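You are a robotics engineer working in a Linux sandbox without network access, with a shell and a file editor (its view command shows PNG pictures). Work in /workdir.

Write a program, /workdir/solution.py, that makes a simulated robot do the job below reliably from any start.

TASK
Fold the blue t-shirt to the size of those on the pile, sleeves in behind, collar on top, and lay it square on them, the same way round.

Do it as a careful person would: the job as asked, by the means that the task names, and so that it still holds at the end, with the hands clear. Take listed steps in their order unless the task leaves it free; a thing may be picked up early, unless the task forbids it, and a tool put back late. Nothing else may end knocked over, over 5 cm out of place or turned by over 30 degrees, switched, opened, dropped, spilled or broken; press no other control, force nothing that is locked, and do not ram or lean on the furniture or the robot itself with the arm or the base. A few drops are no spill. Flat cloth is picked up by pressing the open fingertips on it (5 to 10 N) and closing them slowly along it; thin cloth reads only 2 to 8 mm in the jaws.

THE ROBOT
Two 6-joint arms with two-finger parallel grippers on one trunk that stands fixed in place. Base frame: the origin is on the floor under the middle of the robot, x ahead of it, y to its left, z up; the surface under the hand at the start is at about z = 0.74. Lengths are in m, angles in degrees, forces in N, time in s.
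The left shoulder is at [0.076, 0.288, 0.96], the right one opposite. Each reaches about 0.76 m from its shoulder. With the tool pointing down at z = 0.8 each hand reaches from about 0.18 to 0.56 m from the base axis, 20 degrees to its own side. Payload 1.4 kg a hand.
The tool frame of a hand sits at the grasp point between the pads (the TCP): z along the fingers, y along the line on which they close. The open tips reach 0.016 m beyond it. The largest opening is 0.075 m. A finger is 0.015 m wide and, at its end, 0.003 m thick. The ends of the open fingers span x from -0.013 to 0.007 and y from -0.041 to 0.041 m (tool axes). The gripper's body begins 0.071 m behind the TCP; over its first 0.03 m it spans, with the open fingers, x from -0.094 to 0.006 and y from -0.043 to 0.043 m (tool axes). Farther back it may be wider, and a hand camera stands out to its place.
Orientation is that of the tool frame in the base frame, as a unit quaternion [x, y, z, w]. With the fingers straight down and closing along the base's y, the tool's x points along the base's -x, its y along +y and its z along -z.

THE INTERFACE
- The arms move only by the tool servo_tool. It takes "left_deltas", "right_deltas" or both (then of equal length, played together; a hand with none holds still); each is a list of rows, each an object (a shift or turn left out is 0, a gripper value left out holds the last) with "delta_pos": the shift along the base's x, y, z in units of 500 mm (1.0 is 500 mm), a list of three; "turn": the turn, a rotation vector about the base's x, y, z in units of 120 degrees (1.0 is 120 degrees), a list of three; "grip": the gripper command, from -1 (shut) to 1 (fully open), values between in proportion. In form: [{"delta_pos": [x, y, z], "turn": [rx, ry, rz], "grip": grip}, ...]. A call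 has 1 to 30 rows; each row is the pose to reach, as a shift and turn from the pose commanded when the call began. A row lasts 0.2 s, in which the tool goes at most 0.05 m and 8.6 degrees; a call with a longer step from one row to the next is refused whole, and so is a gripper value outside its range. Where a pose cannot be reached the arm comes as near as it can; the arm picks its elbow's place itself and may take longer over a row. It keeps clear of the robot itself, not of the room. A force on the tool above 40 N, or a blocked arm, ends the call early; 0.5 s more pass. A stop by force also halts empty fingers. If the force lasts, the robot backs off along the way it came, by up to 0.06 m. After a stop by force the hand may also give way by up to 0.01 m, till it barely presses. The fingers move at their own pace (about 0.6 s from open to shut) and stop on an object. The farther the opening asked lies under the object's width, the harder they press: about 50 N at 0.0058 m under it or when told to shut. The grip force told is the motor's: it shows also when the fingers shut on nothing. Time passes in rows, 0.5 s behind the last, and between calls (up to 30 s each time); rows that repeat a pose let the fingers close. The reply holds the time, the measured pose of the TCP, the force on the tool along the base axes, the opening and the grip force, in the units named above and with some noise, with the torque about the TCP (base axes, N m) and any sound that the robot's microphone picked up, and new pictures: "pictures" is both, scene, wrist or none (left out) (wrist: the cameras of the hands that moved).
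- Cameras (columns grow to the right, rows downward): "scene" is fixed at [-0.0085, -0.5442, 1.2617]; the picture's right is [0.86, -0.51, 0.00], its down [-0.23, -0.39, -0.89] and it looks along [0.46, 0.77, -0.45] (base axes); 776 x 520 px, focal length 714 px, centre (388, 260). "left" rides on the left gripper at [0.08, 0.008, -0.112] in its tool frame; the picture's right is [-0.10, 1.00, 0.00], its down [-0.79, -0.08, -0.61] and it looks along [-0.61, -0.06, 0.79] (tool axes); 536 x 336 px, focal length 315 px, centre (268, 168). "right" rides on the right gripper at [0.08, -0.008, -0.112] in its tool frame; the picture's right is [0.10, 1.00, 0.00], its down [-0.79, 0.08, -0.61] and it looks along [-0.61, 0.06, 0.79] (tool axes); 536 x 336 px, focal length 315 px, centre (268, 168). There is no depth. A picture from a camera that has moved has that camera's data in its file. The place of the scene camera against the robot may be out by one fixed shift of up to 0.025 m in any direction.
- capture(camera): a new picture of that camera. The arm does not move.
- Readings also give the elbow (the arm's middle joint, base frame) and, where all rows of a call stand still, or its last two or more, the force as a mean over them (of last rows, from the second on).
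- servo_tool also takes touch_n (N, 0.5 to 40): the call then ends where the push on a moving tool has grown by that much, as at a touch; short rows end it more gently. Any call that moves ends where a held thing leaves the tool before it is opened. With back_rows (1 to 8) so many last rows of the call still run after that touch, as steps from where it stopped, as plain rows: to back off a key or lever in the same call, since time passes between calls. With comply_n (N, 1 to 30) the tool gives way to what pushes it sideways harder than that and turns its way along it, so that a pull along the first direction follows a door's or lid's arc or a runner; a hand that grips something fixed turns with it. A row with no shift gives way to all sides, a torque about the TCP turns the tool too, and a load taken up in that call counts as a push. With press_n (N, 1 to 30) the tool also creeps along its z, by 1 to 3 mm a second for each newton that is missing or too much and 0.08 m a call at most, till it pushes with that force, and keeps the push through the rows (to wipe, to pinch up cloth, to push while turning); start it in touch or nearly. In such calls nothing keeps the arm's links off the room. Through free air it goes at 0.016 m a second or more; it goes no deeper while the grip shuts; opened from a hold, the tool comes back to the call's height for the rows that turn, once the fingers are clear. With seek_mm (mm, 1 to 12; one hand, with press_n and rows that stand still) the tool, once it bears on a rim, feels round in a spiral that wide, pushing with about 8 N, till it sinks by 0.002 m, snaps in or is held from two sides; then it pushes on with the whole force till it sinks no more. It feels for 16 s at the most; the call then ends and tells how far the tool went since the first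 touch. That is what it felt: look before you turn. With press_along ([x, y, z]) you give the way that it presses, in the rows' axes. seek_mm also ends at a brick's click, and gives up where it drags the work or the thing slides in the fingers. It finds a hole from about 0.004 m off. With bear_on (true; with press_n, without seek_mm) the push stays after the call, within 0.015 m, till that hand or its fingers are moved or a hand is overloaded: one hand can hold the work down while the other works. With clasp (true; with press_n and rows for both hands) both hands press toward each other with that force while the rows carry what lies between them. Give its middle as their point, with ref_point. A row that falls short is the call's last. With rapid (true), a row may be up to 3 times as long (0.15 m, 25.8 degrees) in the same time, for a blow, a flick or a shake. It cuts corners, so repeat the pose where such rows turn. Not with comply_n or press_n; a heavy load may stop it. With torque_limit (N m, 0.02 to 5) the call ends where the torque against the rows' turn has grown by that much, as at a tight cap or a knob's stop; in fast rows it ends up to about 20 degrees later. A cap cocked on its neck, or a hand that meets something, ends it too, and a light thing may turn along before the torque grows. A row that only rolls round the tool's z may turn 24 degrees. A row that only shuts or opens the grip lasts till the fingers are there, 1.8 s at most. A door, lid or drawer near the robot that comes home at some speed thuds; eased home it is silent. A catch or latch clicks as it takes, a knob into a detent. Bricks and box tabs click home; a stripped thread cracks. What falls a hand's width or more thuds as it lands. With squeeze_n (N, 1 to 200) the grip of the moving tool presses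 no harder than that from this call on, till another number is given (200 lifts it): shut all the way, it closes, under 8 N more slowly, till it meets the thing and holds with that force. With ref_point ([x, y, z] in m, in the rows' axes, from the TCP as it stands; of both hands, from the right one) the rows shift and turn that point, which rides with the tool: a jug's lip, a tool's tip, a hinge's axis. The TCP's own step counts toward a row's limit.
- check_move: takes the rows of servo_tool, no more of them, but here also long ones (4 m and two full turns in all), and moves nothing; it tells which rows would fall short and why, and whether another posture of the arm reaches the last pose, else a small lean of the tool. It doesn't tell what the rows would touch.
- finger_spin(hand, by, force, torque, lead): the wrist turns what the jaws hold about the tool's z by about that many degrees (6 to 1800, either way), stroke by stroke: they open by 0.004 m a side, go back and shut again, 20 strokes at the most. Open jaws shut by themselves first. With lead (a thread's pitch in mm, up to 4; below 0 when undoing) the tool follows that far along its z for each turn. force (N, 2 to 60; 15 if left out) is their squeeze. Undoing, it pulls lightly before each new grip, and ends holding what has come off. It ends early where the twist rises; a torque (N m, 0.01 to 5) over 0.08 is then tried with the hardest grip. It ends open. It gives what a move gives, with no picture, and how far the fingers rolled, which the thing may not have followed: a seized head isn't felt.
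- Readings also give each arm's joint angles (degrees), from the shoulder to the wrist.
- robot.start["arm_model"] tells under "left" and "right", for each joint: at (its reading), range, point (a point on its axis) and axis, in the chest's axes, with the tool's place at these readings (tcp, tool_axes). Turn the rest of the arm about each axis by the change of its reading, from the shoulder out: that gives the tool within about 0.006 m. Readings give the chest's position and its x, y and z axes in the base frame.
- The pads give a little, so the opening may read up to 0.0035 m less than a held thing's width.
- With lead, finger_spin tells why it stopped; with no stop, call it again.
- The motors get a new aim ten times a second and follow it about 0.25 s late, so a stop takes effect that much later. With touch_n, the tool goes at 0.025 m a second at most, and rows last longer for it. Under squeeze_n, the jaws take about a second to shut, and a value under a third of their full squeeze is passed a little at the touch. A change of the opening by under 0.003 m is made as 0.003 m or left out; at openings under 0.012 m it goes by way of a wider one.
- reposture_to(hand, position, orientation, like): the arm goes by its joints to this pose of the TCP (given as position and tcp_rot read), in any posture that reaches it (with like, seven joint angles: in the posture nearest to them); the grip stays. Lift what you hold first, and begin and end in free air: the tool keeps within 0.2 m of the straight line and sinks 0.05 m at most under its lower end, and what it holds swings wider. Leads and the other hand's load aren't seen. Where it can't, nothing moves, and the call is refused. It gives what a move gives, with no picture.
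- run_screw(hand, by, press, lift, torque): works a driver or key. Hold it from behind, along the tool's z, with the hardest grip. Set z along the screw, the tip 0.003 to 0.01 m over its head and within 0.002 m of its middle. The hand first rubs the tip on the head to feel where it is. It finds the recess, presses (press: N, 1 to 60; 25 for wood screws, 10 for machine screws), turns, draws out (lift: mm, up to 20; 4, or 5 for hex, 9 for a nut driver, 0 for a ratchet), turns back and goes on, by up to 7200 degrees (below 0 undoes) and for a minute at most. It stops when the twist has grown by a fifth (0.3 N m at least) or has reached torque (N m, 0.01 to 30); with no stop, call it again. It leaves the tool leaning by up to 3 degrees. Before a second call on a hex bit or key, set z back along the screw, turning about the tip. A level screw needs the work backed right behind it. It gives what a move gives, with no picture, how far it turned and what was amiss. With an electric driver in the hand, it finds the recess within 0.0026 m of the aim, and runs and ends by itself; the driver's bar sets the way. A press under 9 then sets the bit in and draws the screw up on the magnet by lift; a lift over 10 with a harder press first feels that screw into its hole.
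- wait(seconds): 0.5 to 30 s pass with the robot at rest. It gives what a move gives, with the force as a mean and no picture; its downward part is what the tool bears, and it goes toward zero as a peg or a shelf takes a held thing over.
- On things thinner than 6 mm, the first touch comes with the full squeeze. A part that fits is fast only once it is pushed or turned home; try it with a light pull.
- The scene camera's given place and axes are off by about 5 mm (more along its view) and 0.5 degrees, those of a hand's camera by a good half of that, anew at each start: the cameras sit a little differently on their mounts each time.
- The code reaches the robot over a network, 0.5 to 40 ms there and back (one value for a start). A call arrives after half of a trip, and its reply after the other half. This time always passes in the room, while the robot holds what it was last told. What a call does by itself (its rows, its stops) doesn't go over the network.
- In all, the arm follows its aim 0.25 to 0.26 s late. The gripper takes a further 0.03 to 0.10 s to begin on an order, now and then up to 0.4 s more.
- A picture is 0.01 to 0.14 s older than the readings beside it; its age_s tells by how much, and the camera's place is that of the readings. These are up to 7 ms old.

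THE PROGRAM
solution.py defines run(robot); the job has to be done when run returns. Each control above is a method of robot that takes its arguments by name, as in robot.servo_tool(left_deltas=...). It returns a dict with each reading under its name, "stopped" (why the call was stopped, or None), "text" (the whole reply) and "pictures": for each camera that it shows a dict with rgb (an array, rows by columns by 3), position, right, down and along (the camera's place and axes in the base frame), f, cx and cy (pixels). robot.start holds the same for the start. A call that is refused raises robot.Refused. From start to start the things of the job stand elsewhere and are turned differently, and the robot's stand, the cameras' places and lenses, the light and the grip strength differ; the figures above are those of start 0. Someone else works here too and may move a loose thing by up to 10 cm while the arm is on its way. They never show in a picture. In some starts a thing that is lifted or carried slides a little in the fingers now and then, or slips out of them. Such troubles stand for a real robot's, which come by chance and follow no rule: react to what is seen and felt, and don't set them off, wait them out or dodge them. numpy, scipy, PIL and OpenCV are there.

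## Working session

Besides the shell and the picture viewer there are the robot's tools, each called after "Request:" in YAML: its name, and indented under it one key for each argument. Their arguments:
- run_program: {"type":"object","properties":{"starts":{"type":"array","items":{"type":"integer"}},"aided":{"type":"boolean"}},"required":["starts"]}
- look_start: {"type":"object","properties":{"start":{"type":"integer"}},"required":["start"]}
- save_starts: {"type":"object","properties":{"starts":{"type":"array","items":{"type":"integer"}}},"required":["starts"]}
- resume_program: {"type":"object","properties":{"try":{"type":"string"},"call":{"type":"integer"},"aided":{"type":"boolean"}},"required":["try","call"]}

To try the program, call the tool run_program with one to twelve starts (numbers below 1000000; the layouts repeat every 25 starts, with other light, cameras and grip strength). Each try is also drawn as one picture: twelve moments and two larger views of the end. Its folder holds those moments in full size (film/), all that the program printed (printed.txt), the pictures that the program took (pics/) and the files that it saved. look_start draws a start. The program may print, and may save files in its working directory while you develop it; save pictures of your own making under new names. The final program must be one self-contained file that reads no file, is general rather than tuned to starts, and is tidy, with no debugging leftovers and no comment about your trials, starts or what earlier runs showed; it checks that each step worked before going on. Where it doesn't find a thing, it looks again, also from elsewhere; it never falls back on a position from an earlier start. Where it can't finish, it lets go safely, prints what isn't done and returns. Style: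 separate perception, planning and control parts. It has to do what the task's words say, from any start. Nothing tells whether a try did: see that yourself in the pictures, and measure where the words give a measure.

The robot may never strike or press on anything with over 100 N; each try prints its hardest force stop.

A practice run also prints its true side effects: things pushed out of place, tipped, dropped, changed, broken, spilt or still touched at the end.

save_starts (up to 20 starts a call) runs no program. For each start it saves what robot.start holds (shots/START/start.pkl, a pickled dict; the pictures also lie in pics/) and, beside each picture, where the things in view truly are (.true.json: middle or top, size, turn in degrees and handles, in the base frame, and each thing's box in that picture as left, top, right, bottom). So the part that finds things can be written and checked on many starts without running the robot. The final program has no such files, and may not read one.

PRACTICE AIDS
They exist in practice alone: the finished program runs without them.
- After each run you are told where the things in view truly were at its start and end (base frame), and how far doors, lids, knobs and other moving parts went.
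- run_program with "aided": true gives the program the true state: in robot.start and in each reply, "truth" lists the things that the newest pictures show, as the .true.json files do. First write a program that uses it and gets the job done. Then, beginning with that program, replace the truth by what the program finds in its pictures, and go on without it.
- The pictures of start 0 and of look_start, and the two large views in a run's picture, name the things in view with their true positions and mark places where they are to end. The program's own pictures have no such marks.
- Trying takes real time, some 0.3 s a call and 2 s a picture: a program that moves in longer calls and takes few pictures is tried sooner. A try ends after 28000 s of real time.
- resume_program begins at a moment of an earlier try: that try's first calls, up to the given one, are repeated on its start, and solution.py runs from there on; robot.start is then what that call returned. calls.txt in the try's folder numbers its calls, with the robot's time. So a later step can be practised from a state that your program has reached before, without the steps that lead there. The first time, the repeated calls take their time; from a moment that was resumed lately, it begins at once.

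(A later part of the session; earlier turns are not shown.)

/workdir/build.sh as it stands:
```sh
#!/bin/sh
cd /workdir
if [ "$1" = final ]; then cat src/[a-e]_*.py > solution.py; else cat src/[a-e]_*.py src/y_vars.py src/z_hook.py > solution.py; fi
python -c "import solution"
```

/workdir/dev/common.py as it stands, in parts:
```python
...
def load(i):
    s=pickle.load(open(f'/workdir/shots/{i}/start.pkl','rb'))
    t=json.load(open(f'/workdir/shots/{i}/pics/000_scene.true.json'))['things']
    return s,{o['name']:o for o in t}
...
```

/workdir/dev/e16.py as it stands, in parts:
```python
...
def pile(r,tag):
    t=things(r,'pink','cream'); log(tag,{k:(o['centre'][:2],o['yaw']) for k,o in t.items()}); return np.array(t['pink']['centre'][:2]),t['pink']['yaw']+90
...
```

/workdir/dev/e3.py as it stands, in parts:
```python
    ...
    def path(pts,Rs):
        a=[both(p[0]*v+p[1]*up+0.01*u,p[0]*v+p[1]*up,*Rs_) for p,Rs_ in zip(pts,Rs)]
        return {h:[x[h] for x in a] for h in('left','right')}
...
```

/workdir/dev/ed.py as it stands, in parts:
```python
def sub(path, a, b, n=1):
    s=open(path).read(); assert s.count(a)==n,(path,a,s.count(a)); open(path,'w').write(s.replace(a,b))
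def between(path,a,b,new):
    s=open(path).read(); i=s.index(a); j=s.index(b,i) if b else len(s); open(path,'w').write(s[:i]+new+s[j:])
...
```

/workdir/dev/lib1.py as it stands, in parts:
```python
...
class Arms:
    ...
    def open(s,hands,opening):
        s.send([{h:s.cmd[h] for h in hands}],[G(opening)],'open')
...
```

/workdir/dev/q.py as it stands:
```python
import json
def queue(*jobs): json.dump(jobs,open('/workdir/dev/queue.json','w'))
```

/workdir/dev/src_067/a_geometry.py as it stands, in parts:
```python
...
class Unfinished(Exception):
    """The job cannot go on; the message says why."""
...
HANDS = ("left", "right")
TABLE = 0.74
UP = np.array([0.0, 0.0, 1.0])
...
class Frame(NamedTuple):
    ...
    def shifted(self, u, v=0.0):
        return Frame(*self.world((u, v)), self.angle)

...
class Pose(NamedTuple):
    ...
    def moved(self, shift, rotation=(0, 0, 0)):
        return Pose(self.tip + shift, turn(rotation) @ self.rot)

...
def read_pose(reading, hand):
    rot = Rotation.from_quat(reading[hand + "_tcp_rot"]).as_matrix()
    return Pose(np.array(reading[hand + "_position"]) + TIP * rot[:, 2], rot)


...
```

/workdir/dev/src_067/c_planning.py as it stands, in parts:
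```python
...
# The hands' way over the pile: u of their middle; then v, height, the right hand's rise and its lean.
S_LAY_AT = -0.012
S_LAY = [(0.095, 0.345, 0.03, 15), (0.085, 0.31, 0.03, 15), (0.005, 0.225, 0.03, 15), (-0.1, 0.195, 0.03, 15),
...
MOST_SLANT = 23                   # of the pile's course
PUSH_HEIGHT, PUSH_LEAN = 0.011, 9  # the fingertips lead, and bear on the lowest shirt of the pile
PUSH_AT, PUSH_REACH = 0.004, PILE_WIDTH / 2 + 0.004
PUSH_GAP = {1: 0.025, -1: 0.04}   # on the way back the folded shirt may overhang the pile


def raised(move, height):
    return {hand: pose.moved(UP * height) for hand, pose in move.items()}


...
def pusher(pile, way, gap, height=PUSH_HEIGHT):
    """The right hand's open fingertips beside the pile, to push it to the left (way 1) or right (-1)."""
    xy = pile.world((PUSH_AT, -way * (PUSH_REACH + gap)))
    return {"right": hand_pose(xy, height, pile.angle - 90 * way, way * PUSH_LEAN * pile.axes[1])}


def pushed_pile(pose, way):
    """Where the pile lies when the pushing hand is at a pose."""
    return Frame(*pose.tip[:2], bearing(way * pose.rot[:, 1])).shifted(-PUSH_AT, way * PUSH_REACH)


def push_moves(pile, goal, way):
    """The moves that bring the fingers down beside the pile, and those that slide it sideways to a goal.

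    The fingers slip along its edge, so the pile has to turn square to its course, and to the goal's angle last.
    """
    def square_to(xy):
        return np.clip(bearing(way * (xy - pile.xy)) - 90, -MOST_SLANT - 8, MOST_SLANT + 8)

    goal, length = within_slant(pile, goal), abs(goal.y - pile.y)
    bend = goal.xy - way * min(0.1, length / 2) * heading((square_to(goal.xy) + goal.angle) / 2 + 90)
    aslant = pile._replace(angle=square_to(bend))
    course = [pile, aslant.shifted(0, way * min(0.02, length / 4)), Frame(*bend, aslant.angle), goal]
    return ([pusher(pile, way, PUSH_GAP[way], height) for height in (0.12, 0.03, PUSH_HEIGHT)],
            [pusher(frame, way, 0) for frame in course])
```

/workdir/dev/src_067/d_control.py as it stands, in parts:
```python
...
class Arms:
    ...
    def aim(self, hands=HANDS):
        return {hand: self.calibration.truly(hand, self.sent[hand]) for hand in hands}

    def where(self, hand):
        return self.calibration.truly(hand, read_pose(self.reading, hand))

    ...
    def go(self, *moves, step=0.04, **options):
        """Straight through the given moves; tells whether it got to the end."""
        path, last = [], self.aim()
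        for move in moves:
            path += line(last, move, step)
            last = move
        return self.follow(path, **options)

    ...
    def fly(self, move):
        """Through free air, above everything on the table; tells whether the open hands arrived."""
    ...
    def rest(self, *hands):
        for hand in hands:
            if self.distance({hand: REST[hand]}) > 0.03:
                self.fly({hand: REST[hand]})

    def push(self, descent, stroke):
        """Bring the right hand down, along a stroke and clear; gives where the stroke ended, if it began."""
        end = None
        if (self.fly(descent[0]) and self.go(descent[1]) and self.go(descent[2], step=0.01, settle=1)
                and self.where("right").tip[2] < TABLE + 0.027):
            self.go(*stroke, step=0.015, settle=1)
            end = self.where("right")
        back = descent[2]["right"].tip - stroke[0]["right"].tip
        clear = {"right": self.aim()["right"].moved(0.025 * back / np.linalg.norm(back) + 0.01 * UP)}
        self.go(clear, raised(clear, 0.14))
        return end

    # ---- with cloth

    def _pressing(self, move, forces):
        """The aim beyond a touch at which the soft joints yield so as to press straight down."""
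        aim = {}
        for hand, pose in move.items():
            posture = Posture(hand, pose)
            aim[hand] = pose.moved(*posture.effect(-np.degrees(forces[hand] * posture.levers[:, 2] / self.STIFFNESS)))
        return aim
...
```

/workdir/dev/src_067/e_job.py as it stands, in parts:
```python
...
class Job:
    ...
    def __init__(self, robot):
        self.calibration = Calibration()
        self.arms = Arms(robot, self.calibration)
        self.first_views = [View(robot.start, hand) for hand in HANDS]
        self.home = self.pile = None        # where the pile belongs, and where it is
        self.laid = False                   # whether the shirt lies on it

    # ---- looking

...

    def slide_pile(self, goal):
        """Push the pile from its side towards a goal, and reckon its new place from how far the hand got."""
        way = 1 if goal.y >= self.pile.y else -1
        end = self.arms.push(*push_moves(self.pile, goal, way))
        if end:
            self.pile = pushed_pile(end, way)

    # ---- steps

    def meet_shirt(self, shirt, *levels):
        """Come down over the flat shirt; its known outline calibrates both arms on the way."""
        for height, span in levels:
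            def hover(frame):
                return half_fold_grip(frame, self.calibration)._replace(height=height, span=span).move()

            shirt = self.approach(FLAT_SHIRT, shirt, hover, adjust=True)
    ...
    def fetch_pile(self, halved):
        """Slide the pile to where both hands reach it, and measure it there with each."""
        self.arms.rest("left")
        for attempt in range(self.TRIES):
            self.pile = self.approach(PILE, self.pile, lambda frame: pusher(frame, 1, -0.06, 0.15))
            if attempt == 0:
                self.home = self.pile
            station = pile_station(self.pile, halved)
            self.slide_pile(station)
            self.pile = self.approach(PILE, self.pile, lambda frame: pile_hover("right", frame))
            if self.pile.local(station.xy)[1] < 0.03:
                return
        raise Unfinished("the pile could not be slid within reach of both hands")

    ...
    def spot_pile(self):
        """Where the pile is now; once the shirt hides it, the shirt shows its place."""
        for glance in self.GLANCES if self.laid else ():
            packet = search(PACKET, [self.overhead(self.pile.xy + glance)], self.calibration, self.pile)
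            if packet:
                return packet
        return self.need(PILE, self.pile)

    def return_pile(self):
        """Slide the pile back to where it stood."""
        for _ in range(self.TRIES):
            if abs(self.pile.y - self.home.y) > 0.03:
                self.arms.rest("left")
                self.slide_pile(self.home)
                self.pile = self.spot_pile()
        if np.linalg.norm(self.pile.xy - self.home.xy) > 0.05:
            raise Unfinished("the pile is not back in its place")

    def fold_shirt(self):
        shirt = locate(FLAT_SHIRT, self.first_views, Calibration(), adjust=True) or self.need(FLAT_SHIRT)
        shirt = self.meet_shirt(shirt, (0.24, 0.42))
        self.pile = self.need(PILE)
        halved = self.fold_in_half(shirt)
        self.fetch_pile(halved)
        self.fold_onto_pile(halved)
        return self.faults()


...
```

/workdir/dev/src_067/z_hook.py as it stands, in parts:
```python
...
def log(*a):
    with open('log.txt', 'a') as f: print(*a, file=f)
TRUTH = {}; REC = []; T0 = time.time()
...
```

```bash
cd /workdir; python dev/state.py 067 223 217 202; for r in runs/067_* runs/043_*; do grep -E "take.pinch" $r/log.txt | awk -F'|' 'NR==2||NR==6{printf "%s | %s ||", substr($2,1,48), substr($3,1,48)}'; echo; done | head -30; cat runs/067_start223/calls.txt | head -3
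```

```text
223 carry calls [50, 51, 52] span 0.158 [ 0.379 -0.029  1.105] scene [ 0.67 -0.16  1.43]
217 carry calls [50, 51, 52] span 0.159 [ 0.374 -0.034  1.119] scene [ 0.7  -0.82  1.45]
202 carry calls [50, 51, 52] span 0.160 [ 0.388 -0.033  1.109] scene [0.78 0.2  1.32]
 l [426. 211. 2.] e[14. -3. 16.] 2.8d Fz 7.7 gap |  r [439. -75. 2.] e[14. 8. 23.] 3.4d Fz 7.3 gap  || l [447. 178. 3.] e[13. -5. 17.] 2.8d Fz 7.9 gap |  r [340. 62. 6.] e[16. 22. 28.] 5.7d Fz 9.5 gap  ||
 l [410. 187. 3.] e[14. -5. 16.] 2.9d Fz 7.8 gap |  r [398. -97. 6.] e[14. 8. 22.] 3.3d Fz 10.7 gap || l [443. 176. 3.] e[14. -4. 18.] 3.0d Fz 8.0 gap |  r [347. 61. 11.] e[18. 21. 31.] 5.8d Fz 11.8 ga ||
 l [482. 185. -0.] e[16. -3. 20.] 3.1d Fz 7.7 ga |  r [443. -99. 2.] e[14. 9. 21.] 3.1d Fz 8.4 gap  || l [443. 179. 2.] e[14. -4. 16.] 2.8d Fz 7.0 gap |  r [344. 60. 7.] e[17. 21. 29.] 5.6d Fz 9.2 gap  ||
 l [408. 172. 1.] e[12. -4. 15.] 2.7d Fz 7.8 gap |  r [ 462. -111. 4.] e[17. 7. 25.] 3.7d Fz 9.5 ga || l [452. 161. 2.] e[13. -6. 18.] 3.2d Fz 7.4 gap |  r [346. 62. 9.] e[17. 21. 31.] 5.7d Fz 11.7 gap ||
 l [438. 176. 1.] e[15. -5. 19.] 3.1d Fz 8.6 gap |  r [ 475. -108. 2.] e[16. 7. 24.] 3.6d Fz 8.6 ga || l [442. 184. 3.] e[13. -4. 17.] 2.7d Fz 7.1 gap |  r [339. 63. 8.] e[16. 21. 30.] 5.4d Fz 10.7 gap ||
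 l [462. 121. 1.] e[15. -6. 21.] 3.3d Fz 8.1 gap |  r [ 503. -163. 3.] e[17. 4. 26.] 3.7d Fz 8.9 ga || l [452. 172. 2.] e[14. -5. 17.] 3.0d Fz 6.7 gap |  r [334. 64. 9.] e[16. 22. 31.] 5.7d Fz 12.6 gap ||
 l [392. 87. 3.] e[13. -8. 20.] 3.0d Fz 9.4 gap  |  r [ 412. -199. -0.] e[12. 3. 14.] 2.4d Fz 7.6 g || l [442. 179. 4.] e[14. -6. 18.] 2.9d Fz 8.6 gap |  r [338. 57. 4.] e[16. 21. 25.] 5.7d Fz 8.3 gap  ||
 l [448. 59. -1.] e[14. -9. 21.] 3.3d Fz 7.0 gap |  r [ 511. -221. 4.] e[17. 2. 25.] 3.4d Fz 8.7 ga || l [444. 181. 1.] e[13. -6. 15.] 2.8d Fz 6.1 gap |  r [341. 64. 9.] e[18. 21. 29.] 5.8d Fz 10.3 gap ||
 l [401. 134. 4.] e[14. -7. 19.] 3.1d Fz 9.8 gap |  r [ 448. -147. 1.] e[15. 6. 20.] 3.3d Fz 8.2 ga || l [444. 165. 5.] e[14. -6. 19.] 3.0d Fz 7.6 gap |  r [335. 59. 8.] e[15. 20. 29.] 5.4d Fz 10.9 gap ||
 l [418. 125. 2.] e[14. -7. 19.] 3.0d Fz 8.3 gap |  r [ 452. -160. 1.] e[15. 4. 18.] 3.2d Fz 6.5 ga || l [445. 182. 3.] e[14. -5. 18.] 3.0d Fz 8.4 gap |  r [338. 65. 7.] e[19. 21. 25.] 5.8d Fz 8.1 gap  ||
 l [441. 138. 1.] e[15. -6. 18.] 3.2d Fz 7.7 gap |  r [ 423. -148. 5.] e[14. 6. 20.] 3.1d Fz 9.5 ga || l [445. 172. 3.] e[10. -8. 17.] 3.0d Fz 6.5 gap |  r [343. 65. 12.] e[15. 20. 32.] 5.2d Fz 12.4 ga ||
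 l [388. 160. 2.] e[13. -7. 15.] 2.9d Fz 8.1 gap |  r [ 455. -118. -1.] e[14. 6. 19.] 3.2d Fz 7.0 g || l [435. 178. 3.] e[12. -5. 16.] 2.6d Fz 6.9 gap |  r [333. 61. 4.] e[16. 21. 25.] 5.7d Fz 8.0 gap  ||
 l [423. 109. 0.] e[13. -7. 17.] 2.9d Fz 7.9 gap |  r [ 443. -177. 2.] e[15. 5. 19.] 3.2d Fz 8.6 ga || l [426. 161. 2.] e[11. -6. 16.] 2.8d Fz 6.8 gap |  r [340. 44. 4.] e[14. 16. 25.] 4.3d Fz 9.7 gap  ||
 l [465. 185. 6.] e[17. -4. 23.] 3.4d Fz 9.0 gap |  r [516. -96. 0.] e[15. 8. 27.] 3.5d Fz 7.9 gap  || l [440. 184. 7.] e[14. -5. 20.] 3.0d Fz 8.8 gap |  r [343. 63. 6.] e[16. 20. 28.] 5.4d Fz 10.0 gap ||
 l [439. 228. 0.] e[14. -2. 14.] 2.7d Fz 6.5 gap |  r [555. -32. 4.] e[17. 12. 37.] 4.8d Fz 8.2 gap || l [432. 178. 2.] e[12. -5. 14.] 2.7d Fz 6.3 gap |  r [339. 58. 5.] e[16. 21. 27.] 5.6d Fz 8.1 gap  ||
 l [409. 160. 6.] e[14. -6. 20.] 3.0d Fz 10.2 ga |  r [ 408. -125. 3.] e[14. 7. 18.] 3.2d Fz 8.5 ga || l [433. 182. 6.] e[14. -6. 19.] 2.8d Fz 8.8 gap |  r [332. 58. 6.] e[16. 20. 27.] 5.3d Fz 9.4 gap  ||
 l [398. 37. 4.] e[10. -9. 24.] 2.8d Fz 8.7 gap  |  r [ 428. -248. 6.] e[15. 2. 20.] 2.9d Fz 11.3 g || l [446. 156. 4.] e[13. -8. 19.] 3.2d Fz 7.7 gap |  r [342. 50. 12.] e[17. 20. 31.] 5.4d Fz 12.6 ga ||
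 l [435. 254. -1.] e[14. -2. 15.] 2.8d Fz 8.2 ga |  r [445. -32. 5.] e[14. 10. 28.] 3.5d Fz 9.2 gap || l [426. 168. 1.] e[13. -5. 15.] 2.5d Fz 7.0 gap |  r [328. 51. 9.] e[16. 21. 28.] 5.4d Fz 11.5 gap ||
 l [472. 213. 1.] e[16. -4. 21.] 3.2d Fz 9.0 gap |  r [509. -70. 3.] e[16. 7. 29.] 3.8d Fz 7.8 gap  || l [439. 173. 3.] e[12. -4. 18.] 2.7d Fz 8.8 gap |  r [338. 58. 9.] e[18. 22. 28.] 5.8d Fz 9.2 gap  ||
 l [516. 175. -0.] e[16. -4. 25.] 3.6d Fz 8.0 ga |  r [ 507. -112. 1.] e[15. 6. 27.] 3.3d Fz 8.5 ga || l [437. 176. 2.] e[13. -5. 16.] 2.6d Fz 7.7 gap |  r [330. 73. 8.] e[15. 22. 30.] 5.9d Fz 10.7 gap ||
 l [409. -0. 3.] e[ 13. -12. 26.] 3.4d Fz 9.1 ga |  r [ 455. -283. 0.] e[14. -1. 16.] 2.9d Fz 7.8 g || l [435. 141. 3.] e[15. -4. 18.] 3.0d Fz 7.8 gap |  r [335. 25. 7.] e[15. 21. 25.] 5.4d Fz 10.3 gap ||
 l [376. 229. 1.] e[12. -3. 11.] 2.5d Fz 7.3 gap |  r [470. -42. 1.] e[14. 8. 26.] 3.4d Fz 7.6 gap  || l [439. 176. 2.] e[13. -6. 16.] 2.8d Fz 6.5 gap |  r [336. 57. 6.] e[16. 20. 26.] 5.1d Fz 8.4 gap  ||
 l [400. 83. 1.] e[12. -8. 18.] 2.7d Fz 7.6 gap  |  r [ 400. -203. 6.] e[15. 4. 18.] 3.0d Fz 10.8 g || l [457. 161. 26.] e[0. 0. 2.] 0.6d Fz 0.6 gap 0 |  r [344. 57. 27.] e[-2. -2. 0.] 0.4d Fz 0.5 gap  ||
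 l [403. 100. -1.] e[11. -7. 16.] 2.6d Fz 7.3 ga |  r [ 442. -184. 5.] e[16. 4. 21.] 3.3d Fz 9.8 ga || l [444. 165. 1.] e[ 8. -8. 16.] 3.3d Fz 6.9 gap |  r [338. 63. 11.] e[15. 21. 33.] 5.3d Fz 12.6 ga ||
1 4.8 s servo_tool
2 4.8 s capture
3 4.8 s capture
```

```bash
cd /workdir; cat dev/ed.py; python - <<'E'
exec(open('/workdir/dev/ed.py').read())
sub(c,"S_LAY_AT = -0.012","S_LAY_AT = -0.006")
sub(c,"PUSH_HEIGHT, PUSH_LEAN = 0.011, 9 ","PUSH_HEIGHT, PUSH_LEAN = 0.007, 9 ")
import sys; sys.path.insert(0,'/workdir/dev')
from q import queue
code='''
arms.sent={h:read_pose(arms.reading,h) for h in HANDS}
PUSH_HEIGHT=%s; pusher.__defaults__=(PUSH_HEIGHT,)
job.return_pile(); log('END',TRUTH['pink'],TRUTH['cream'])
'''
queue(('067_223',code%0.007),('067_223',code%0.003),('067_217',code%0.016),('067_217',code%0.002))
E
./build.sh; grep -n "servo_tool" runs/067_start217/calls.txt | sed -n 54,57p
```

```text
def sub(path, a, b, n=1):
    s=open(path).read(); assert s.count(a)==n,(path,a,s.count(a)); open(path,'w').write(s.replace(a,b))
def between(path,a,b,new):
    s=open(path).read(); i=s.index(a); j=s.index(b,i) if b else len(s); open(path,'w').write(s[:i]+new+s[j:])
a='/workdir/src/a_geometry.py'; b='/workdir/src/b_perception.py'; c='/workdir/src/c_planning.py'; d='/workdir/src/d_control.py'; e='/workdir/src/e_job.py'; z='/workdir/src/z_hook.py'
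71:71 152.0 s servo_tool
73:73 155.7 s servo_tool
74:74 160.2 s servo_tool
75:75 161.3 s servo_tool
```

Request:
resume_program:
  try: "067_start223"
  call: 73
  aided: true

```text
start 223: the program ran to its end; ended at 171 s after 7 calls; force stops 0; side effects: none; picture: runs/068_start223/film.png
truly, at the start (base frame, m): blue t-shirt middle [0.439, 0.028, 0.742], its own corners (two of the hem, then the upper outer ends) [[0.173, 0.131, 0.742], [0.256, -0.191, 0.742], [0.613, -0.188, 0.743], [0.487, 0.301, 0.743]], the middle of its top edge [0.635, 0.078, 0.742], 100% lying open; yellow beech leaf middle [0.367, 0.42, 0.753], turned -90.0 degrees; red oak leaf middle [0.282, 0.42, 0.753], turned -90.0 degrees; leaf rest middle [0.324, 0.42, 0.746], turned -90.0 degrees; press lid middle [0.452, 0.42, 0.758], turned -90.0 degrees; folded pink t-shirt middle [0.327, -0.435, 0.771], turned -89.0 degrees; folded cream t-shirt middle [0.337, -0.431, 0.75], turned -91.0 degrees
truly, at the end (base frame, m): blue t-shirt middle [0.319, -0.424, 0.792], its own corners (two of the hem, then the upper outer ends) [[0.413, -0.403, 0.783], [0.403, -0.431, 0.783], [0.345, -0.365, 0.783], [0.327, -0.465, 0.791]], the middle of its top edge [0.439, -0.434, 0.783], 29% lying open; red oak leaf middle [0.282, 0.42, 0.753], turned -90.0 degrees; green salal leaf middle [0.197, 0.42, 0.753], turned -90.0 degrees; leaf rest middle [0.324, 0.42, 0.746], turned -90.0 degrees; yellow beech leaf middle [0.367, 0.42, 0.753], turned -90.0 degrees; press lid middle [0.452, 0.42, 0.758], turned -90.0 degrees; press base middle [0.332, 0.63, 0.769], turned -90.0 degrees; wing nut middle [0.447, 0.585, 0.75], turned -90.0 degrees
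```

Request:
resume_program:
  try: "067_start223"
  call: 73
  aided: true

```text
start 223: the program ran to its end; ended at 171 s after 7 calls; force stops 0; side effects: none; picture: runs/069_start223/film.png
truly, at the start (base frame, m): blue t-shirt middle [0.439, 0.028, 0.742], its own corners (two of the hem, then the upper outer ends) [[0.173, 0.131, 0.742], [0.256, -0.191, 0.742], [0.613, -0.188, 0.743], [0.487, 0.301, 0.743]], the middle of its top edge [0.635, 0.078, 0.742], 100% lying open; yellow beech leaf middle [0.367, 0.42, 0.753], turned -90.0 degrees; red oak leaf middle [0.282, 0.42, 0.753], turned -90.0 degrees; leaf rest middle [0.324, 0.42, 0.746], turned -90.0 degrees; press lid middle [0.452, 0.42, 0.758], turned -90.0 degrees; folded pink t-shirt middle [0.327, -0.435, 0.771], turned -89.0 degrees; folded cream t-shirt middle [0.337, -0.431, 0.75], turned -91.0 degrees
truly, at the end (base frame, m): blue t-shirt middle [0.319, -0.422, 0.792], its own corners (two of the hem, then the upper outer ends) [[0.412, -0.401, 0.783], [0.403, -0.428, 0.783], [0.344, -0.363, 0.783], [0.327, -0.463, 0.791]], the middle of its top edge [0.438, -0.431, 0.783], 29% lying open; red oak leaf middle [0.282, 0.42, 0.753], turned -90.0 degrees; green salal leaf middle [0.197, 0.42, 0.753], turned -90.0 degrees; leaf rest middle [0.324, 0.42, 0.746], turned -90.0 degrees; yellow beech leaf middle [0.367, 0.42, 0.753], turned -90.0 degrees; press lid middle [0.452, 0.42, 0.758], turned -90.0 degrees; press base middle [0.332, 0.63, 0.769], turned -90.0 degrees; wing nut middle [0.447, 0.585, 0.75], turned -90.0 degrees
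```

```bash
cd /workdir; for r in 068 069; do cut -c1-330 runs/${r}_start223/log.txt | grep -v "^$"; done
```

```text
VAR 067_223 
arms.sent={h:read_pose(arms.reading,h) for h in HANDS}
PUSH_HEIGHT=0.007; pusher.__defaults__=(PUSH_HEIGHT,)
job.return_pile(); log('END',TRUTH['pink'],TRUTH['cream'])
#1 t=159 slide_pile.push.fly | r [300. -15. 125.] e[ 1. -1. 5.] 0.5d Fz 1.0 gap 0.0749 0N
#2 t=160 return_pile.slide_pile.push | r [300. -14. 35.] e[1. 0. 6.] 0.5d Fz 0.5 gap 0.0749 0N
#3 t=161 return_pile.slide_pile.push | r [300. -13. 12.] e[1. 0. 5.] 0.4d Fz 0.9 gap 0.0749 0N
#4 t=167 return_pile.slide_pile.push | r [ 329. -332. 7.] e[-1. 4. 0.] 1.4d Fz -0.8 gap 0.0749 0N
#5 t=168 return_pile.slide_pile.push | r [ 319. -311. 154.] e[-3. 1. -3.] 1.0d Fz -2.6 gap 0.0749 0N
#6 t=171 spot_pile.overhead.fly | r [ 322. -440. 211.] e[-0. 1. 2.] 0.8d Fz -1.0 gap 0.0749 0N
PACKET [0] (0.3325 -0.4352 -1.8) true [0.336, -0.146, 0.771]
END {'name': 'folded pink t-shirt', 'centre': [0.336, -0.146, 0.771], 'size': [0.189, 0.229, 0.021], 'yaw': -74.0, 'tilt': 0, 'foot_top_z': [0.761, 0.782]} {'name': 'folded cream t-shirt', 'centre': [0.347, -0.143, 0.75], 'size': [0.189, 0.229, 0.021], 'yaw': -75.0, 'tilt': 0, 'foot_top_z': [0.738, 0.762]}
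wall 501
VAR 067_223 
arms.sent={h:read_pose(arms.reading,h) for h in HANDS}
PUSH_HEIGHT=0.003; pusher.__defaults__=(PUSH_HEIGHT,)
job.return_pile(); log('END',TRUTH['pink'],TRUTH['cream'])
#1 t=159 slide_pile.push.fly | r [300. -15. 125.] e[ 1. -1. 5.] 0.5d Fz 1.0 gap 0.0749 0N
#2 t=160 return_pile.slide_pile.push | r [300. -14. 35.] e[1. 0. 6.] 0.5d Fz 0.5 gap 0.0749 0N
#3 t=161 return_pile.slide_pile.push | r [300. -13. 8.] e[1. 0. 5.] 0.4d Fz 0.9 gap 0.0749 0N
#4 t=167 return_pile.slide_pile.push | r [ 328. -331. 3.] e[-1. 5. -0.] 1.4d Fz -0.9 gap 0.0749 0N
#5 t=168 return_pile.slide_pile.push | r [ 319. -311. 150.] e[-3. 1. -3.] 1.0d Fz -3.1 gap 0.0749 0N
#6 t=171 spot_pile.overhead.fly | r [ 322. -439. 211.] e[0. 0. 2.] 0.7d Fz -1.1 gap 0.0749 0N
PACKET [0] (0.3325 -0.4302 -1.8) true [0.336, -0.146, 0.771]
END {'name': 'folded pink t-shirt', 'centre': [0.336, -0.146, 0.771], 'size': [0.189, 0.229, 0.021], 'yaw': -74.0, 'tilt': 0, 'foot_top_z': [0.761, 0.782]} {'name': 'folded cream t-shirt', 'centre': [0.347, -0.143, 0.75], 'size': [0.189, 0.229, 0.021], 'yaw': -75.0, 'tilt': 0, 'foot_top_z': [0.738, 0.762]}
wall 49
```

Request:
resume_program:
  try: "067_start217"
  call: 73
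  aided: true

```text
start 217: the program ran to its end; ended at 173 s after 7 calls; force stops 0; side effects: tee pile was pushed out of place; picture: runs/070_start217/film.png
truly, at the start (base frame, m): blue t-shirt middle [0.495, -0.076, 0.742], its own corners (two of the hem, then the upper outer ends) [[0.231, 0.032, 0.742], [0.309, -0.291, 0.742], [0.665, -0.294, 0.743], [0.548, 0.197, 0.743]], the middle of its top edge [0.692, -0.028, 0.742], 100% lying open; folded pink t-shirt middle [0.377, -0.485, 0.771], turned -89.0 degrees; folded cream t-shirt middle [0.387, -0.481, 0.75], turned -91.0 degrees; red oak leaf middle [0.332, 0.37, 0.753], turned -90.0 degrees; leaf rest middle [0.375, 0.37, 0.746], turned -90.0 degrees; yellow beech leaf middle [0.417, 0.37, 0.753], turned -90.0 degrees; press lid middle [0.502, 0.37, 0.758], turned -90.0 degrees
truly, at the end (base frame, m): blue t-shirt middle [0.399, -0.496, 0.792], its own corners (two of the hem, then the upper outer ends) [[0.48, -0.457, 0.783], [0.47, -0.472, 0.784], [0.407, -0.425, 0.783], [0.427, -0.53, 0.791]], the middle of its top edge [0.518, -0.471, 0.783], 29% lying open; folded pink t-shirt middle [0.42, -0.479, 0.771], turned -72.0 degrees; folded cream t-shirt middle [0.421, -0.428, 0.75], turned -62.0 degrees; red oak leaf middle [0.332, 0.37, 0.753], turned -90.0 degrees; leaf rest middle [0.375, 0.37, 0.746], turned -90.0 degrees; yellow beech leaf middle [0.417, 0.37, 0.753], turned -90.0 degrees; press lid middle [0.502, 0.37, 0.758], turned -90.0 degrees
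```

Request:
resume_program:
  try: "067_start217"
  call: 73
  aided: true

```text
start 217: the program ran to its end; ended at 173 s after 7 calls; force stops 0; side effects: none; picture: runs/071_start217/film.png
truly, at the start (base frame, m): blue t-shirt middle [0.495, -0.076, 0.742], its own corners (two of the hem, then the upper outer ends) [[0.231, 0.032, 0.742], [0.309, -0.291, 0.742], [0.665, -0.294, 0.743], [0.548, 0.197, 0.743]], the middle of its top edge [0.692, -0.028, 0.742], 100% lying open; folded pink t-shirt middle [0.377, -0.485, 0.771], turned -89.0 degrees; folded cream t-shirt middle [0.387, -0.481, 0.75], turned -91.0 degrees; red oak leaf middle [0.332, 0.37, 0.753], turned -90.0 degrees; leaf rest middle [0.375, 0.37, 0.746], turned -90.0 degrees; yellow beech leaf middle [0.417, 0.37, 0.753], turned -90.0 degrees; press lid middle [0.502, 0.37, 0.758], turned -90.0 degrees
truly, at the end (base frame, m): blue t-shirt middle [0.359, -0.47, 0.792], its own corners (two of the hem, then the upper outer ends) [[0.447, -0.455, 0.783], [0.434, -0.466, 0.784], [0.386, -0.403, 0.782], [0.377, -0.51, 0.791]], the middle of its top edge [0.48, -0.479, 0.783], 29% lying open; folded pink t-shirt middle [0.381, -0.474, 0.771], turned -89.0 degrees; folded cream t-shirt middle [0.389, -0.476, 0.75], turned -91.0 degrees
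```

```bash
cd /workdir; for r in 070 071; do cut -c1-230 runs/${r}_start217/log.txt | grep -E "^#|>>|PACKET"; done; grep -h "fetch_pile.slide_pile.push" runs/067_*/log.txt runs/043_*/log.txt | awk 'NR%4==2||NR%4==3' | cut -d'|' -f2 | cut -c1-56 | paste - - 
```

```text
#1 t=160 slide_pile.push.fly | r [301. -13. 125.] e[-0. -1. 5.] 0.7d Fz 1.3 gap 0.0750 0N
#2 t=161 return_pile.slide_pile.push | r [302. -12. 37.] e[ 1. -0. 7.] 0.7d Fz 2.2 gap 0.0750 0N
#3 t=162 return_pile.slide_pile.push | r [301. -12. 22.] e[-0. 0. 6.] 0.5d Fz 1.5 gap 0.0750 0N
#4 t=169 return_pile.slide_pile.push | r [ 380. -381. 23.] e[0. 6. 7.] 1.5d Fz 4.6 gap 0.0750 0N
#5 t=170 return_pile.slide_pile.push | r [ 369. -363. 163.] e[-3. -0. -2.] 1.0d Fz -3.8 gap 0.0750 0N
#6 t=172 spot_pile.overhead.fly | r [ 369. -486. 210.] e[-3. 2. 1.] 1.0d Fz -1.1 gap 0.0750 0N
PACKET [0] (0.4124 -0.5041 6.9) true [0.42, -0.479, 0.771]
#1 t=160 slide_pile.push.fly | r [300. -13. 125.] e[-0. -1. 5.] 0.9d Fz 1.3 gap 0.0750 0N
#2 t=161 return_pile.slide_pile.push | r [301. -12. 37.] e[1. 0. 7.] 0.7d Fz 2.4 gap 0.0750 0N
#3 t=163 return_pile.slide_pile.push | r [300. -12. 8.] e[-0. 1. 6.] 0.6d Fz 1.4 gap 0.0750 0N
#4 t=169 return_pile.slide_pile.push | r [ 379. -381. 3.] e[-1. 6. 1.] 1.3d Fz 1.3 gap 0.0750 0N
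#5 t=170 return_pile.slide_pile.push | r [ 370. -363. 150.] e[-2. -0. -2.] 0.8d Fz -2.8 gap 0.0750 0N
#6 t=173 spot_pile.overhead.fly | r [ 369. -487. 210.] e[-2. 2. 1.] 0.9d Fz -0.9 gap 0.0750 0N
PACKET [0] (0.3675 -0.4802 -1.9) true [0.381, -0.474, 0.771]
 r [ 331. -510. 15.] e[ 2. -1. 4.] 0.6d Fz 0.3 gap 0.075	 r [ 363. -238. 11.] e[ 4. -4. 1.] 1.1d Fz 0.5 gap 0.075
 r [ 335. -512. 15.] e[ 3. -1. 4.] 0.6d Fz 1.6 gap 0.074	 r [ 361. -239. 12.] e[ 1. -5. 1.] 1.0d Fz 1.1 gap 0.074
 r [ 386. -510. 14.] e[ 2. -2. 3.] 0.4d Fz 0.8 gap 0.075	 r [ 361. -239. 9.] e[ 2. -5. -2.] 1.0d Fz -0.5 gap 0.07
 r [ 385. -560. 15.] e[ 3. -1. 4.] 0.6d Fz 1.1 gap 0.074	 r [ 361. -243. 9.] e[ 2. -5. -2.] 0.8d Fz 0.6 gap 0.074
 r [ 335. -514. 15.] e[ 1. -1. 4.] 0.5d Fz -0.1 gap 0.07	 r [ 365. -239. 14.] e[ 6. -5. 3.] 1.5d Fz 1.6 gap 0.074
 r [ 384. -562. 15.] e[ 1. -2. 4.] 0.1d Fz 1.1 gap 0.074	 r [ 362. -245. 8.] e[ 2. -3. -2.] 0.9d Fz -0.3 gap 0.07
 r [ 330. -555. 14.] e[ 2. -0. 3.] 0.3d Fz 0.8 gap 0.074	 r [ 364. -239. 12.] e[ 4. -5. 1.] 1.5d Fz 1.9 gap 0.074
 r [ 379. -611. 13.] e[-1. 1. 2.] 0.2d Fz 0.1 gap 0.0750	 r [ 362. -238. 10.] e[ 3. -4. -1.] 0.8d Fz -0.2 gap 0.0
 r [ 385. -512. 14.] e[ 1. -0. 3.] 0.4d Fz 1.5 gap 0.075	 r [ 362. -267. 9.] e[ 2. -5. -2.] 0.7d Fz -0.6 gap 0.07
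 r [ 381. -611. 13.] e[-0. 0. 2.] 0.2d Fz -0.8 gap 0.075	 r [ 361. -238. 10.] e[ 2. -4. -1.] 0.7d Fz 0.3 gap 0.07
 r [ 334. -565. 16.] e[ 0. -1. 4.] 0.5d Fz 1.4 gap 0.075	 r [ 361. -240. 11.] e[ 2. -6. 0.] 0.8d Fz 0.6 gap 0.075
 r [ 333. -562. 13.] e[ 1. -1. 2.] 0.4d Fz 1.5 gap 0.074	 r [ 363. -240. 12.] e[ 4. -6. 1.] 1.5d Fz 2.5 gap 0.074
 r [ 333. -610. 16.] e[ 0. -0. 5.] 0.3d Fz 0.3 gap 0.075	 r [ 363. -239. 12.] e[ 4. -5. 1.] 1.3d Fz 2.6 gap 0.075
 r [ 383. -514. 14.] e[ 1. -0. 3.] 0.2d Fz 0.6 gap 0.074	 r [ 362. -239. 10.] e[ 2. -5. -1.] 1.0d Fz -0.6 gap 0.0
 r [ 382. -467. 14.] e[ 2. -0. 3.] 0.4d Fz -0.1 gap 0.07	 r [ 362. -240. 10.] e[ 2. -6. -1.] 0.9d Fz -1.1 gap 0.0
 r [ 329. -557. 15.] e[ 1. -2. 4.] 0.3d Fz 0.2 gap 0.075	 r [ 361. -242. 11.] e[ 2. -4. -0.] 0.9d Fz 1.4 gap 0.07
 r [ 383. -615. 13.] e[-0. -0. 2.] 0.2d Fz 0.8 gap 0.075	 r [ 362. -260. 12.] e[ 3. -5. 1.] 0.9d Fz -0.9 gap 0.07
 r [ 384. -455. 15.] e[ 2. -0. 4.] 0.3d Fz 2.3 gap 0.075	 r [ 363. -247. 11.] e[ 3. -5. -0.] 0.9d Fz -0.7 gap 0.0
 r [ 427. -509. 15.] e[0. 1. 4.] 0.3d Fz 0.8 gap 0.0751 	 r [ 361. -243. 10.] e[ 1. -5. -1.] 0.8d Fz -0.2 gap 0.0
 r [ 430. -511. 15.] e[ 1. -1. 4.] 0.5d Fz 0.2 gap 0.074	 r [ 360. -238. 9.] e[ 1. -4. -2.] 0.8d Fz -0.3 gap 0.07
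 r [ 327. -661. 12.] e[-0. -0. 1.] 0.3d Fz 0.2 gap 0.075	 r [ 365. -276. 14.] e[ 6. -6. 3.] 1.8d Fz -1.8 gap 0.07
 r [ 331. -456. 13.] e[ 2. -1. 2.] 0.6d Fz 0.7 gap 0.075	 r [ 364. -239. 14.] e[ 5. -5. 2.] 1.5d Fz 2.3 gap 0.075
 r [ 329. -616. 15.] e[ 1. -2. 3.] 0.5d Fz 0.1 gap 0.075	 r [ 361. -245. 9.] e[ 1. -7. -2.] 1.2d Fz 0.4 gap 0.075
 r [ 389. -571. 14.] e[ 1. -1. 3.] 0.1d Fz 1.0 gap 0.074	 r [ 360. -237. 9.] e[ 1. -3. -2.] 0.7d Fz 0.4 gap 0.074
```

```bash
cd /workdir; grep -n -B2 -A3 "NONE\|NOTHING" runs/067_*/log.txt runs/043_*/log.txt | grep -E "LOC|COL" | cut -c1-170
```

```text
runs/067_start206/log.txt-73-COL [15] [ -0. -17.] 11.999999999999998 neck [25.7  1.5]
runs/067_start206/log.txt:74:COL [17] NONE
runs/067_start218/log.txt:26:LOC the half-folded t-shirt [7] NONE (0.380 -0.050 53.1) sup 0.47 spread 8.5 neck [237.1 -25.8]
runs/067_start218/log.txt-28-LOC the half-folded t-shirt [8] ok (0.399 -0.044 43.1) sup 0.60 spread 4.5 neck [220.1  24.4]
runs/067_start218/log.txt-73-COL [16] [ 4. -9.] 6.0 neck [32.1 -2.5]
runs/067_start218/log.txt:74:COL [18] NONE
runs/043_start200/log.txt-70-COL [17] [25. -6.] 6.0 neck [23.8 -1.5]
runs/043_start200/log.txt:71:COL [19] NONE
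runs/043_start203/log.txt:8:LOC the pile [2] NONE (0.365 -0.340 1.5) sup 0.42 spread 32.3 err [-12.1  -4.9] 0.5
runs/043_start203/log.txt-10-LOC the pile [3] ok (0.383 -0.339 2.4) sup 0.72 spread 2.6 err [ 5.8 -3.6] 1.4
runs/043_start209/log.txt:8:LOC the pile [2] NONE (0.371 -0.337 1.3) sup 0.45 spread 5.0 err [-5.6 -1.7] 0.3
runs/043_start209/log.txt-10-LOC the pile [3] ok (0.372 -0.337 2.0) sup 0.98 spread 2.2 err [-5.2 -2.2] 1.0
runs/043_start214/log.txt:29:LOC the half-folded t-shirt [7] NONE (0.393 -0.011 54.9) sup 0.40 spread 12.9 neck [217.1 -25.5]
runs/043_start214/log.txt-31-LOC the half-folded t-shirt [8] ok (0.391 -0.005 52.4) sup 0.60 spread 4.8 neck [214.5 -21.6]
runs/043_start214/log.txt:69:COL [16] NONE
runs/043_start214/log.txt-70-COL [18] [ 24. -15.] 6.0 neck [20.  12.3]
```

```bash
cd /workdir; cat > dev/ret.py <<'E'
"""ret.py RUN...: how well the pile got home (aided runs)"""
import sys,glob,pickle,re,numpy as np
E=[]
for run in sys.argv[1:]:
    for D in sorted(glob.glob(f'/workdir/runs/{run}_start*')):
        R=pickle.load(open(D+'/rec.pkl','rb'))
        P=[r['truth']['pink'] for r in R if 'pink' in r['truth']]; C=[r['truth']['cream'] for r in R if 'cream' in r['truth']]
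        d=(np.array(P[-1]['centre'][:2])-P[0]['centre'][:2])*1000; dc=(np.array(C[-1]['centre'][:2])-C[0]['centre'][:2])*1000
        pk=re.findall(r'PACKET \[\d+\] \(([-\d. ]+)\)',open(D+'/log.txt').read())
        pk=np.array(pk[-1].split(),float) if pk else np.zeros(3)
        ok=np.abs(d).max()<70
        print(D[-12:],P[0]['centre'][:2],'pink',d.round() if ok else '?',P[-1]['yaw']-P[0]['yaw'] if ok else '','cream',dc.round() if np.abs(dc).max()<70 else '?','packet-home',((pk[:2]-P[0]['centre'][:2])*1000).round(),round(pk[2],1))
        if ok and np.abs(dc-d).max()<15: E.append([*d,P[-1]['yaw']-P[0]['yaw']])
print(np.mean(E,0).round(1),np.std(E,0).round(1),len(E))
E
python dev/ret.py 043 067; cat dev/fx.py
```

```text
043_start200 [0.327, -0.485] pink [7. 5.] -1.0 cream [7. 1.] packet-home [16.  5.] -0.3
043_start201 [0.377, -0.385] pink [1. 5.] 0.0 cream [3. 2.] packet-home [-5. -5.] 0.1
043_start203 [0.377, -0.335] pink [ 5. -1.] -1.0 cream [ 6. -5.] packet-home [  6. -14.] 5.5
043_start204 [0.327, -0.435] pink [13. 13.] -1.0 cream [12.  8.] packet-home [11. 11.] 5.1
043_start207 [0.377, -0.485] pink [16.  7.] -1.0 cream [16.  1.] packet-home [ 11. -10.] 1.9
043_start209 [0.377, -0.335] pink [15.  8.] 0.0 cream [16.  3.] packet-home [21. -5.] -0.7
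043_start213 [0.427, -0.385] pink [3. 8.] 0.0 cream [5. 5.] packet-home [ 1. -0.] -0.4
043_start214 [0.427, -0.385] pink [-4. 10.] 2.0 cream [-1. 10.] packet-home [5. 1.] 6.9
043_start215 [0.327, -0.535] pink [11.  5.] 2.0 cream ? packet-home [ 1. -4.] 4.9
043_start216 [0.327, -0.335] pink [ 8. 15.] -1.0 cream [9. 9.] packet-home [16. 10.] 2.0
043_start220 [0.327, -0.485] pink [7. 1.] 1.0 cream [ 8. -2.] packet-home [  6. -14.] 5.3
043_start222 [0.377, -0.435] pink [13.  0.] 0.0 cream [15. -3.] packet-home [ 21. -15.] 2.9
067_start202 [0.327, -0.385] pink [9. 8.] 1.0 cream [9. 4.] packet-home [ 6. -5.] 0.2
067_start205 [0.327, -0.385] pink ?  cream ? packet-home [-5.  1.] 6.2
067_start206 [0.377, -0.385] pink [2. 6.] -1.0 cream [2. 2.] packet-home [-10.  -5.] -2.7
067_start208 [0.377, -0.435] pink [7. 8.] 1.0 cream [10.  4.] packet-home [6. 1.] 6.0
067_start210 [0.327, -0.385] pink [10.  8.] 1.0 cream [10.  3.] packet-home [ 1. -5.] -0.6
067_start211 [0.377, -0.435] pink ?  cream [10.  4.] packet-home [6. 0.] -0.1
067_start212 [0.327, -0.435] pink ?  cream ? packet-home [6. 5.] -0.5
067_start217 [0.377, -0.485] pink [9. 4.] 0.0 cream [8. 0.] packet-home [-5. -0.] -1.4
067_start218 [0.377, -0.385] pink [5. 6.] 0.0 cream [6. 1.] packet-home [-5.  0.] 2.9
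067_start219 [0.377, -0.485] pink [18.  6.] 0.0 cream [19.  2.] packet-home [16. -5.] 1.9
067_start221 [0.327, -0.435] pink [11.  4.] 1.0 cream [12.  0.] packet-home [ 1. -5.] -0.1
067_start223 [0.327, -0.435] pink [11. 18.] -7.0 cream [25. 65.] packet-home [1. 5.] -0.6
[8.2 6.4 0.1] [5.4 3.9 0.9] 19
"""fx.py RUN RUN ...: top-down views of the packets of resumed tries"""
import sys,glob,re; sys.path.insert(0,'/workdir/dev'); from rec import *
ims=[]; N=int(os.environ.get('N',300)); size=0.3; res=size/N
for r_ in sys.argv[1:]:
  for d in sorted(glob.glob(f'/workdir/runs/{r_}*'),key=os.path.getmtime):
    R=pickle.load(open(d+'/rec.pkl','rb')); L=open(d+'/log.txt').read(); m=re.findall(r'OVER \[(\d+), (\d+), (\d+)\] (.*?) pile \(([-\d. ]+)\)',L); tag=d.split('/')[-1].replace('start','')
    if 'Traceback' in L: print(tag,L[L.index('Traceback'):][-600:])
    for l in re.findall(r'SHAPE (?!final)(.*)',L): print('   ',l)
    if not m: print(tag,'no packet'); continue
    for mm in m:
        im=np.zeros((N,N,3),np.uint8); P=true_pile(R[int(mm[0])]); E=Frame(*map(float,mm[4].split()))
        for i in (int(mm[1]),int(mm[0])):
            r=R[i]; v=View(r['reading'],r['hand'])
            U,V=np.meshgrid(np.linspace(size/2,-size/2,N),np.linspace(size/2,-size/2,N),indexing='ij')
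            W=P.world(np.dstack([U,V])); px=v.project(np.dstack([W,np.clip(0.805-0.1*U,0.797,0.815)]),r['mean'][Calibration.part(r['hand'])]).astype('f4')-.5
            a=cv2.remap(np.ascontiguousarray(r['reading']['pictures'][r['hand']]['rgb']),px[...,0],px[...,1],cv2.INTER_LINEAR)[...,::-1]; k=(v.sample(v.clear,px,0)>0)|(im.sum(2)==0); im[k]=a[k]
        q=lambda uv:(int((size/2-uv[1])/res),int((size/2-uv[0])/res))
        cv2.rectangle(im,q((.1145,.0945)),q((-.1145,-.0945)),(255,255,255),1)
        b=r['truth']['blue']; C=P.local(np.array(b['corners'])[:,:2])
        cv2.polylines(im,[np.array([q(c) for c in C])],True,(0,0,255),1); cv2.circle(im,q(P.local(b['neck'][:2])),3,(0,255,255),-1)
        cv2.putText(im,tag,(3,14),0,.5,(0,255,255),1); ims.append(im)
        C=np.array(sorted(C.tolist())); C=np.array(sorted(C[:2].tolist(),key=lambda c:-c[1])+sorted(C[2:].tolist(),key=lambda c:-c[1]))
        print(tag,' '.join('%d,%d'%tuple(c) for c in (C*1000).round()),'neck %d,%d'%tuple((P.local(b['neck'][:2])*1000).round()),'top',round(b['top_z']*1000-782),'mid',round(b['centre'][2]*1000-782),'tips',(P.local(np.array(b['own_corners'])[2:,:2])[:,1]*1000).round().astype(int).tolist(),'over',re.sub(r'\.5|\s+(?=\s)','',mm[3]),'err %d,%d'%tuple((P.local(E.xy)*1000).round()),'%.0f'%(E.angle-P.angle),'' if not os.environ.get('V') else re.findall(r'VAR (.*)',L))
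cv2.imwrite('/workdir/v/a.png',tile(ims,min(len(ims),int(os.environ.get('COLS',6)))))
```

```bash
cd /workdir; python - <<'E'
exec(open('/workdir/dev/ed.py').read())
sub(c,"PUSH_HEIGHT, PUSH_LEAN = 0.007, 9  # the fingertips lead, and bear on the lowest shirt of the pile\n",
      "PUSH_HEIGHT, PUSH_LEAN = 0.005, 9  # the fingertips lead, and bear on the lowest shirt of the pile\n")
sub(c,"PUSH_GAP = {1: 0.025, -1: 0.04}   # on the way back the folded shirt may overhang the pile\n",
      "PUSH_GAP = {1: 0.025, -1: 0.04}   # on the way back the folded shirt may overhang the pile\n"
      "PUSH_LAG = (0.008, 0.006)         # where the pile comes to rest, from where it is pushed back to\n")
sub(c,"def push_moves(pile, goal, way):","def push_moves(pile, goal, way, margin):")
sub(c,"[pusher(pile, way, PUSH_GAP[way], height) for height","[pusher(pile, way, PUSH_GAP[way] + margin, height) for height")
between(d,"    def push(self, descent, stroke):","    # ---- with cloth",'''    def push(self, descent, stroke):
        """Bring the right hand down, along a stroke and clear again.

        Gives where the stroke ended (None if the fingers didn't get down), and whether it ran freely.
        """
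        def down():
            return self.where("right").tip[2] < TABLE + PUSH_HEIGHT + 0.011

        end, free = None, True
        if self.fly(descent[0]) and self.go(descent[1]) and self.go(descent[2], step=0.01, settle=1) and down():
            free = self.go(*stroke, step=0.015, settle=1) and down()
            end = self.where("right")
        back = descent[2]["right"].tip - stroke[0]["right"].tip
        clear = {"right": self.aim()["right"].moved(0.025 * back / np.linalg.norm(back) + 0.01 * UP)}
        self.go(clear, raised(clear, 0.14))
        return end, free

''')
between(e,"    def slide_pile(self, goal):","    # ---- steps",'''    def slide_pile(self, goal, attempt):
        """Push the pile from its side towards a goal, and reckon its new place from how far the hand got."""
        way = 1 if goal.y >= self.pile.y else -1
        end, free = self.arms.push(*push_moves(self.pile, goal, way, 0.012 * attempt))
        self.snagged |= not free
        if end:
            self.pile = pushed_pile(end, way)

''')
sub(e,"self.slide_pile(station)","self.slide_pile(station, attempt)")
sub(e,"        self.laid = False                   # whether the shirt lies on it\n","        self.laid = False                   # whether the shirt lies on it\n        self.snagged = False                # whether it has resisted a push\n")
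between(e,"    def return_pile(self):","    def fold_shirt(self):",'''    def return_pile(self):
        """Slide the pile back to where it stood."""
        for attempt in range(self.TRIES):
            if abs(self.pile.y - self.home.y) > 0.03:
                self.arms.rest("left")
                self.slide_pile(self.home.shifted(*np.negative(PUSH_LAG)), attempt)
                self.pile = self.spot_pile()
        if np.linalg.norm(self.pile.xy - self.home.xy) > 0.05:
            raise Unfinished("the pile is not back in its place")
        if self.snagged:
            raise Unfinished("the pile snagged as it was slid, and may not lie square")

''')
E
./build.sh; python dev/fake.py 0 4 15 2>&1 | tail -5; awk 'length>120{print FILENAME": "FNR": "length}' src/[a-e]_*.py; python - <<'E'
import re,glob
s=''.join(open(f).read() for f in sorted(glob.glob('/workdir/src/[a-e]_*.py')))
names=set(re.findall(r'\b[A-Z][A-Z_]{2,}\b',s))|set(re.findall(r'def (\w+)',s))
print([n for n in names if len(re.findall(r'\b'+n+r'\b',s))<2])
E
```

```text
4 62 calls [ 0.327 -0.435  1.   ] [ 0.42  0.   50.  ] [ 0.33  -0.144 15.   ]
    lean {'in_half.fold.carryr': 59, 'onto_pile.fold.carryl': 48}
Done: the t-shirt lies folded on the pile.
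15 62 calls [ 0.327 -0.535  1.   ] [ 0.42 -0.05 50.  ] [ 0.33  -0.196 15.   ]
    lean {'in_half.fold.carryr': 53, 'onto_pile.fold.carryl': 58}
['TCP', 'run', 'MORPH_OPEN', 'MORPH_BLACKHAT', 'TM_CCORR_NORMED', 'BORDER_CONSTANT']
```

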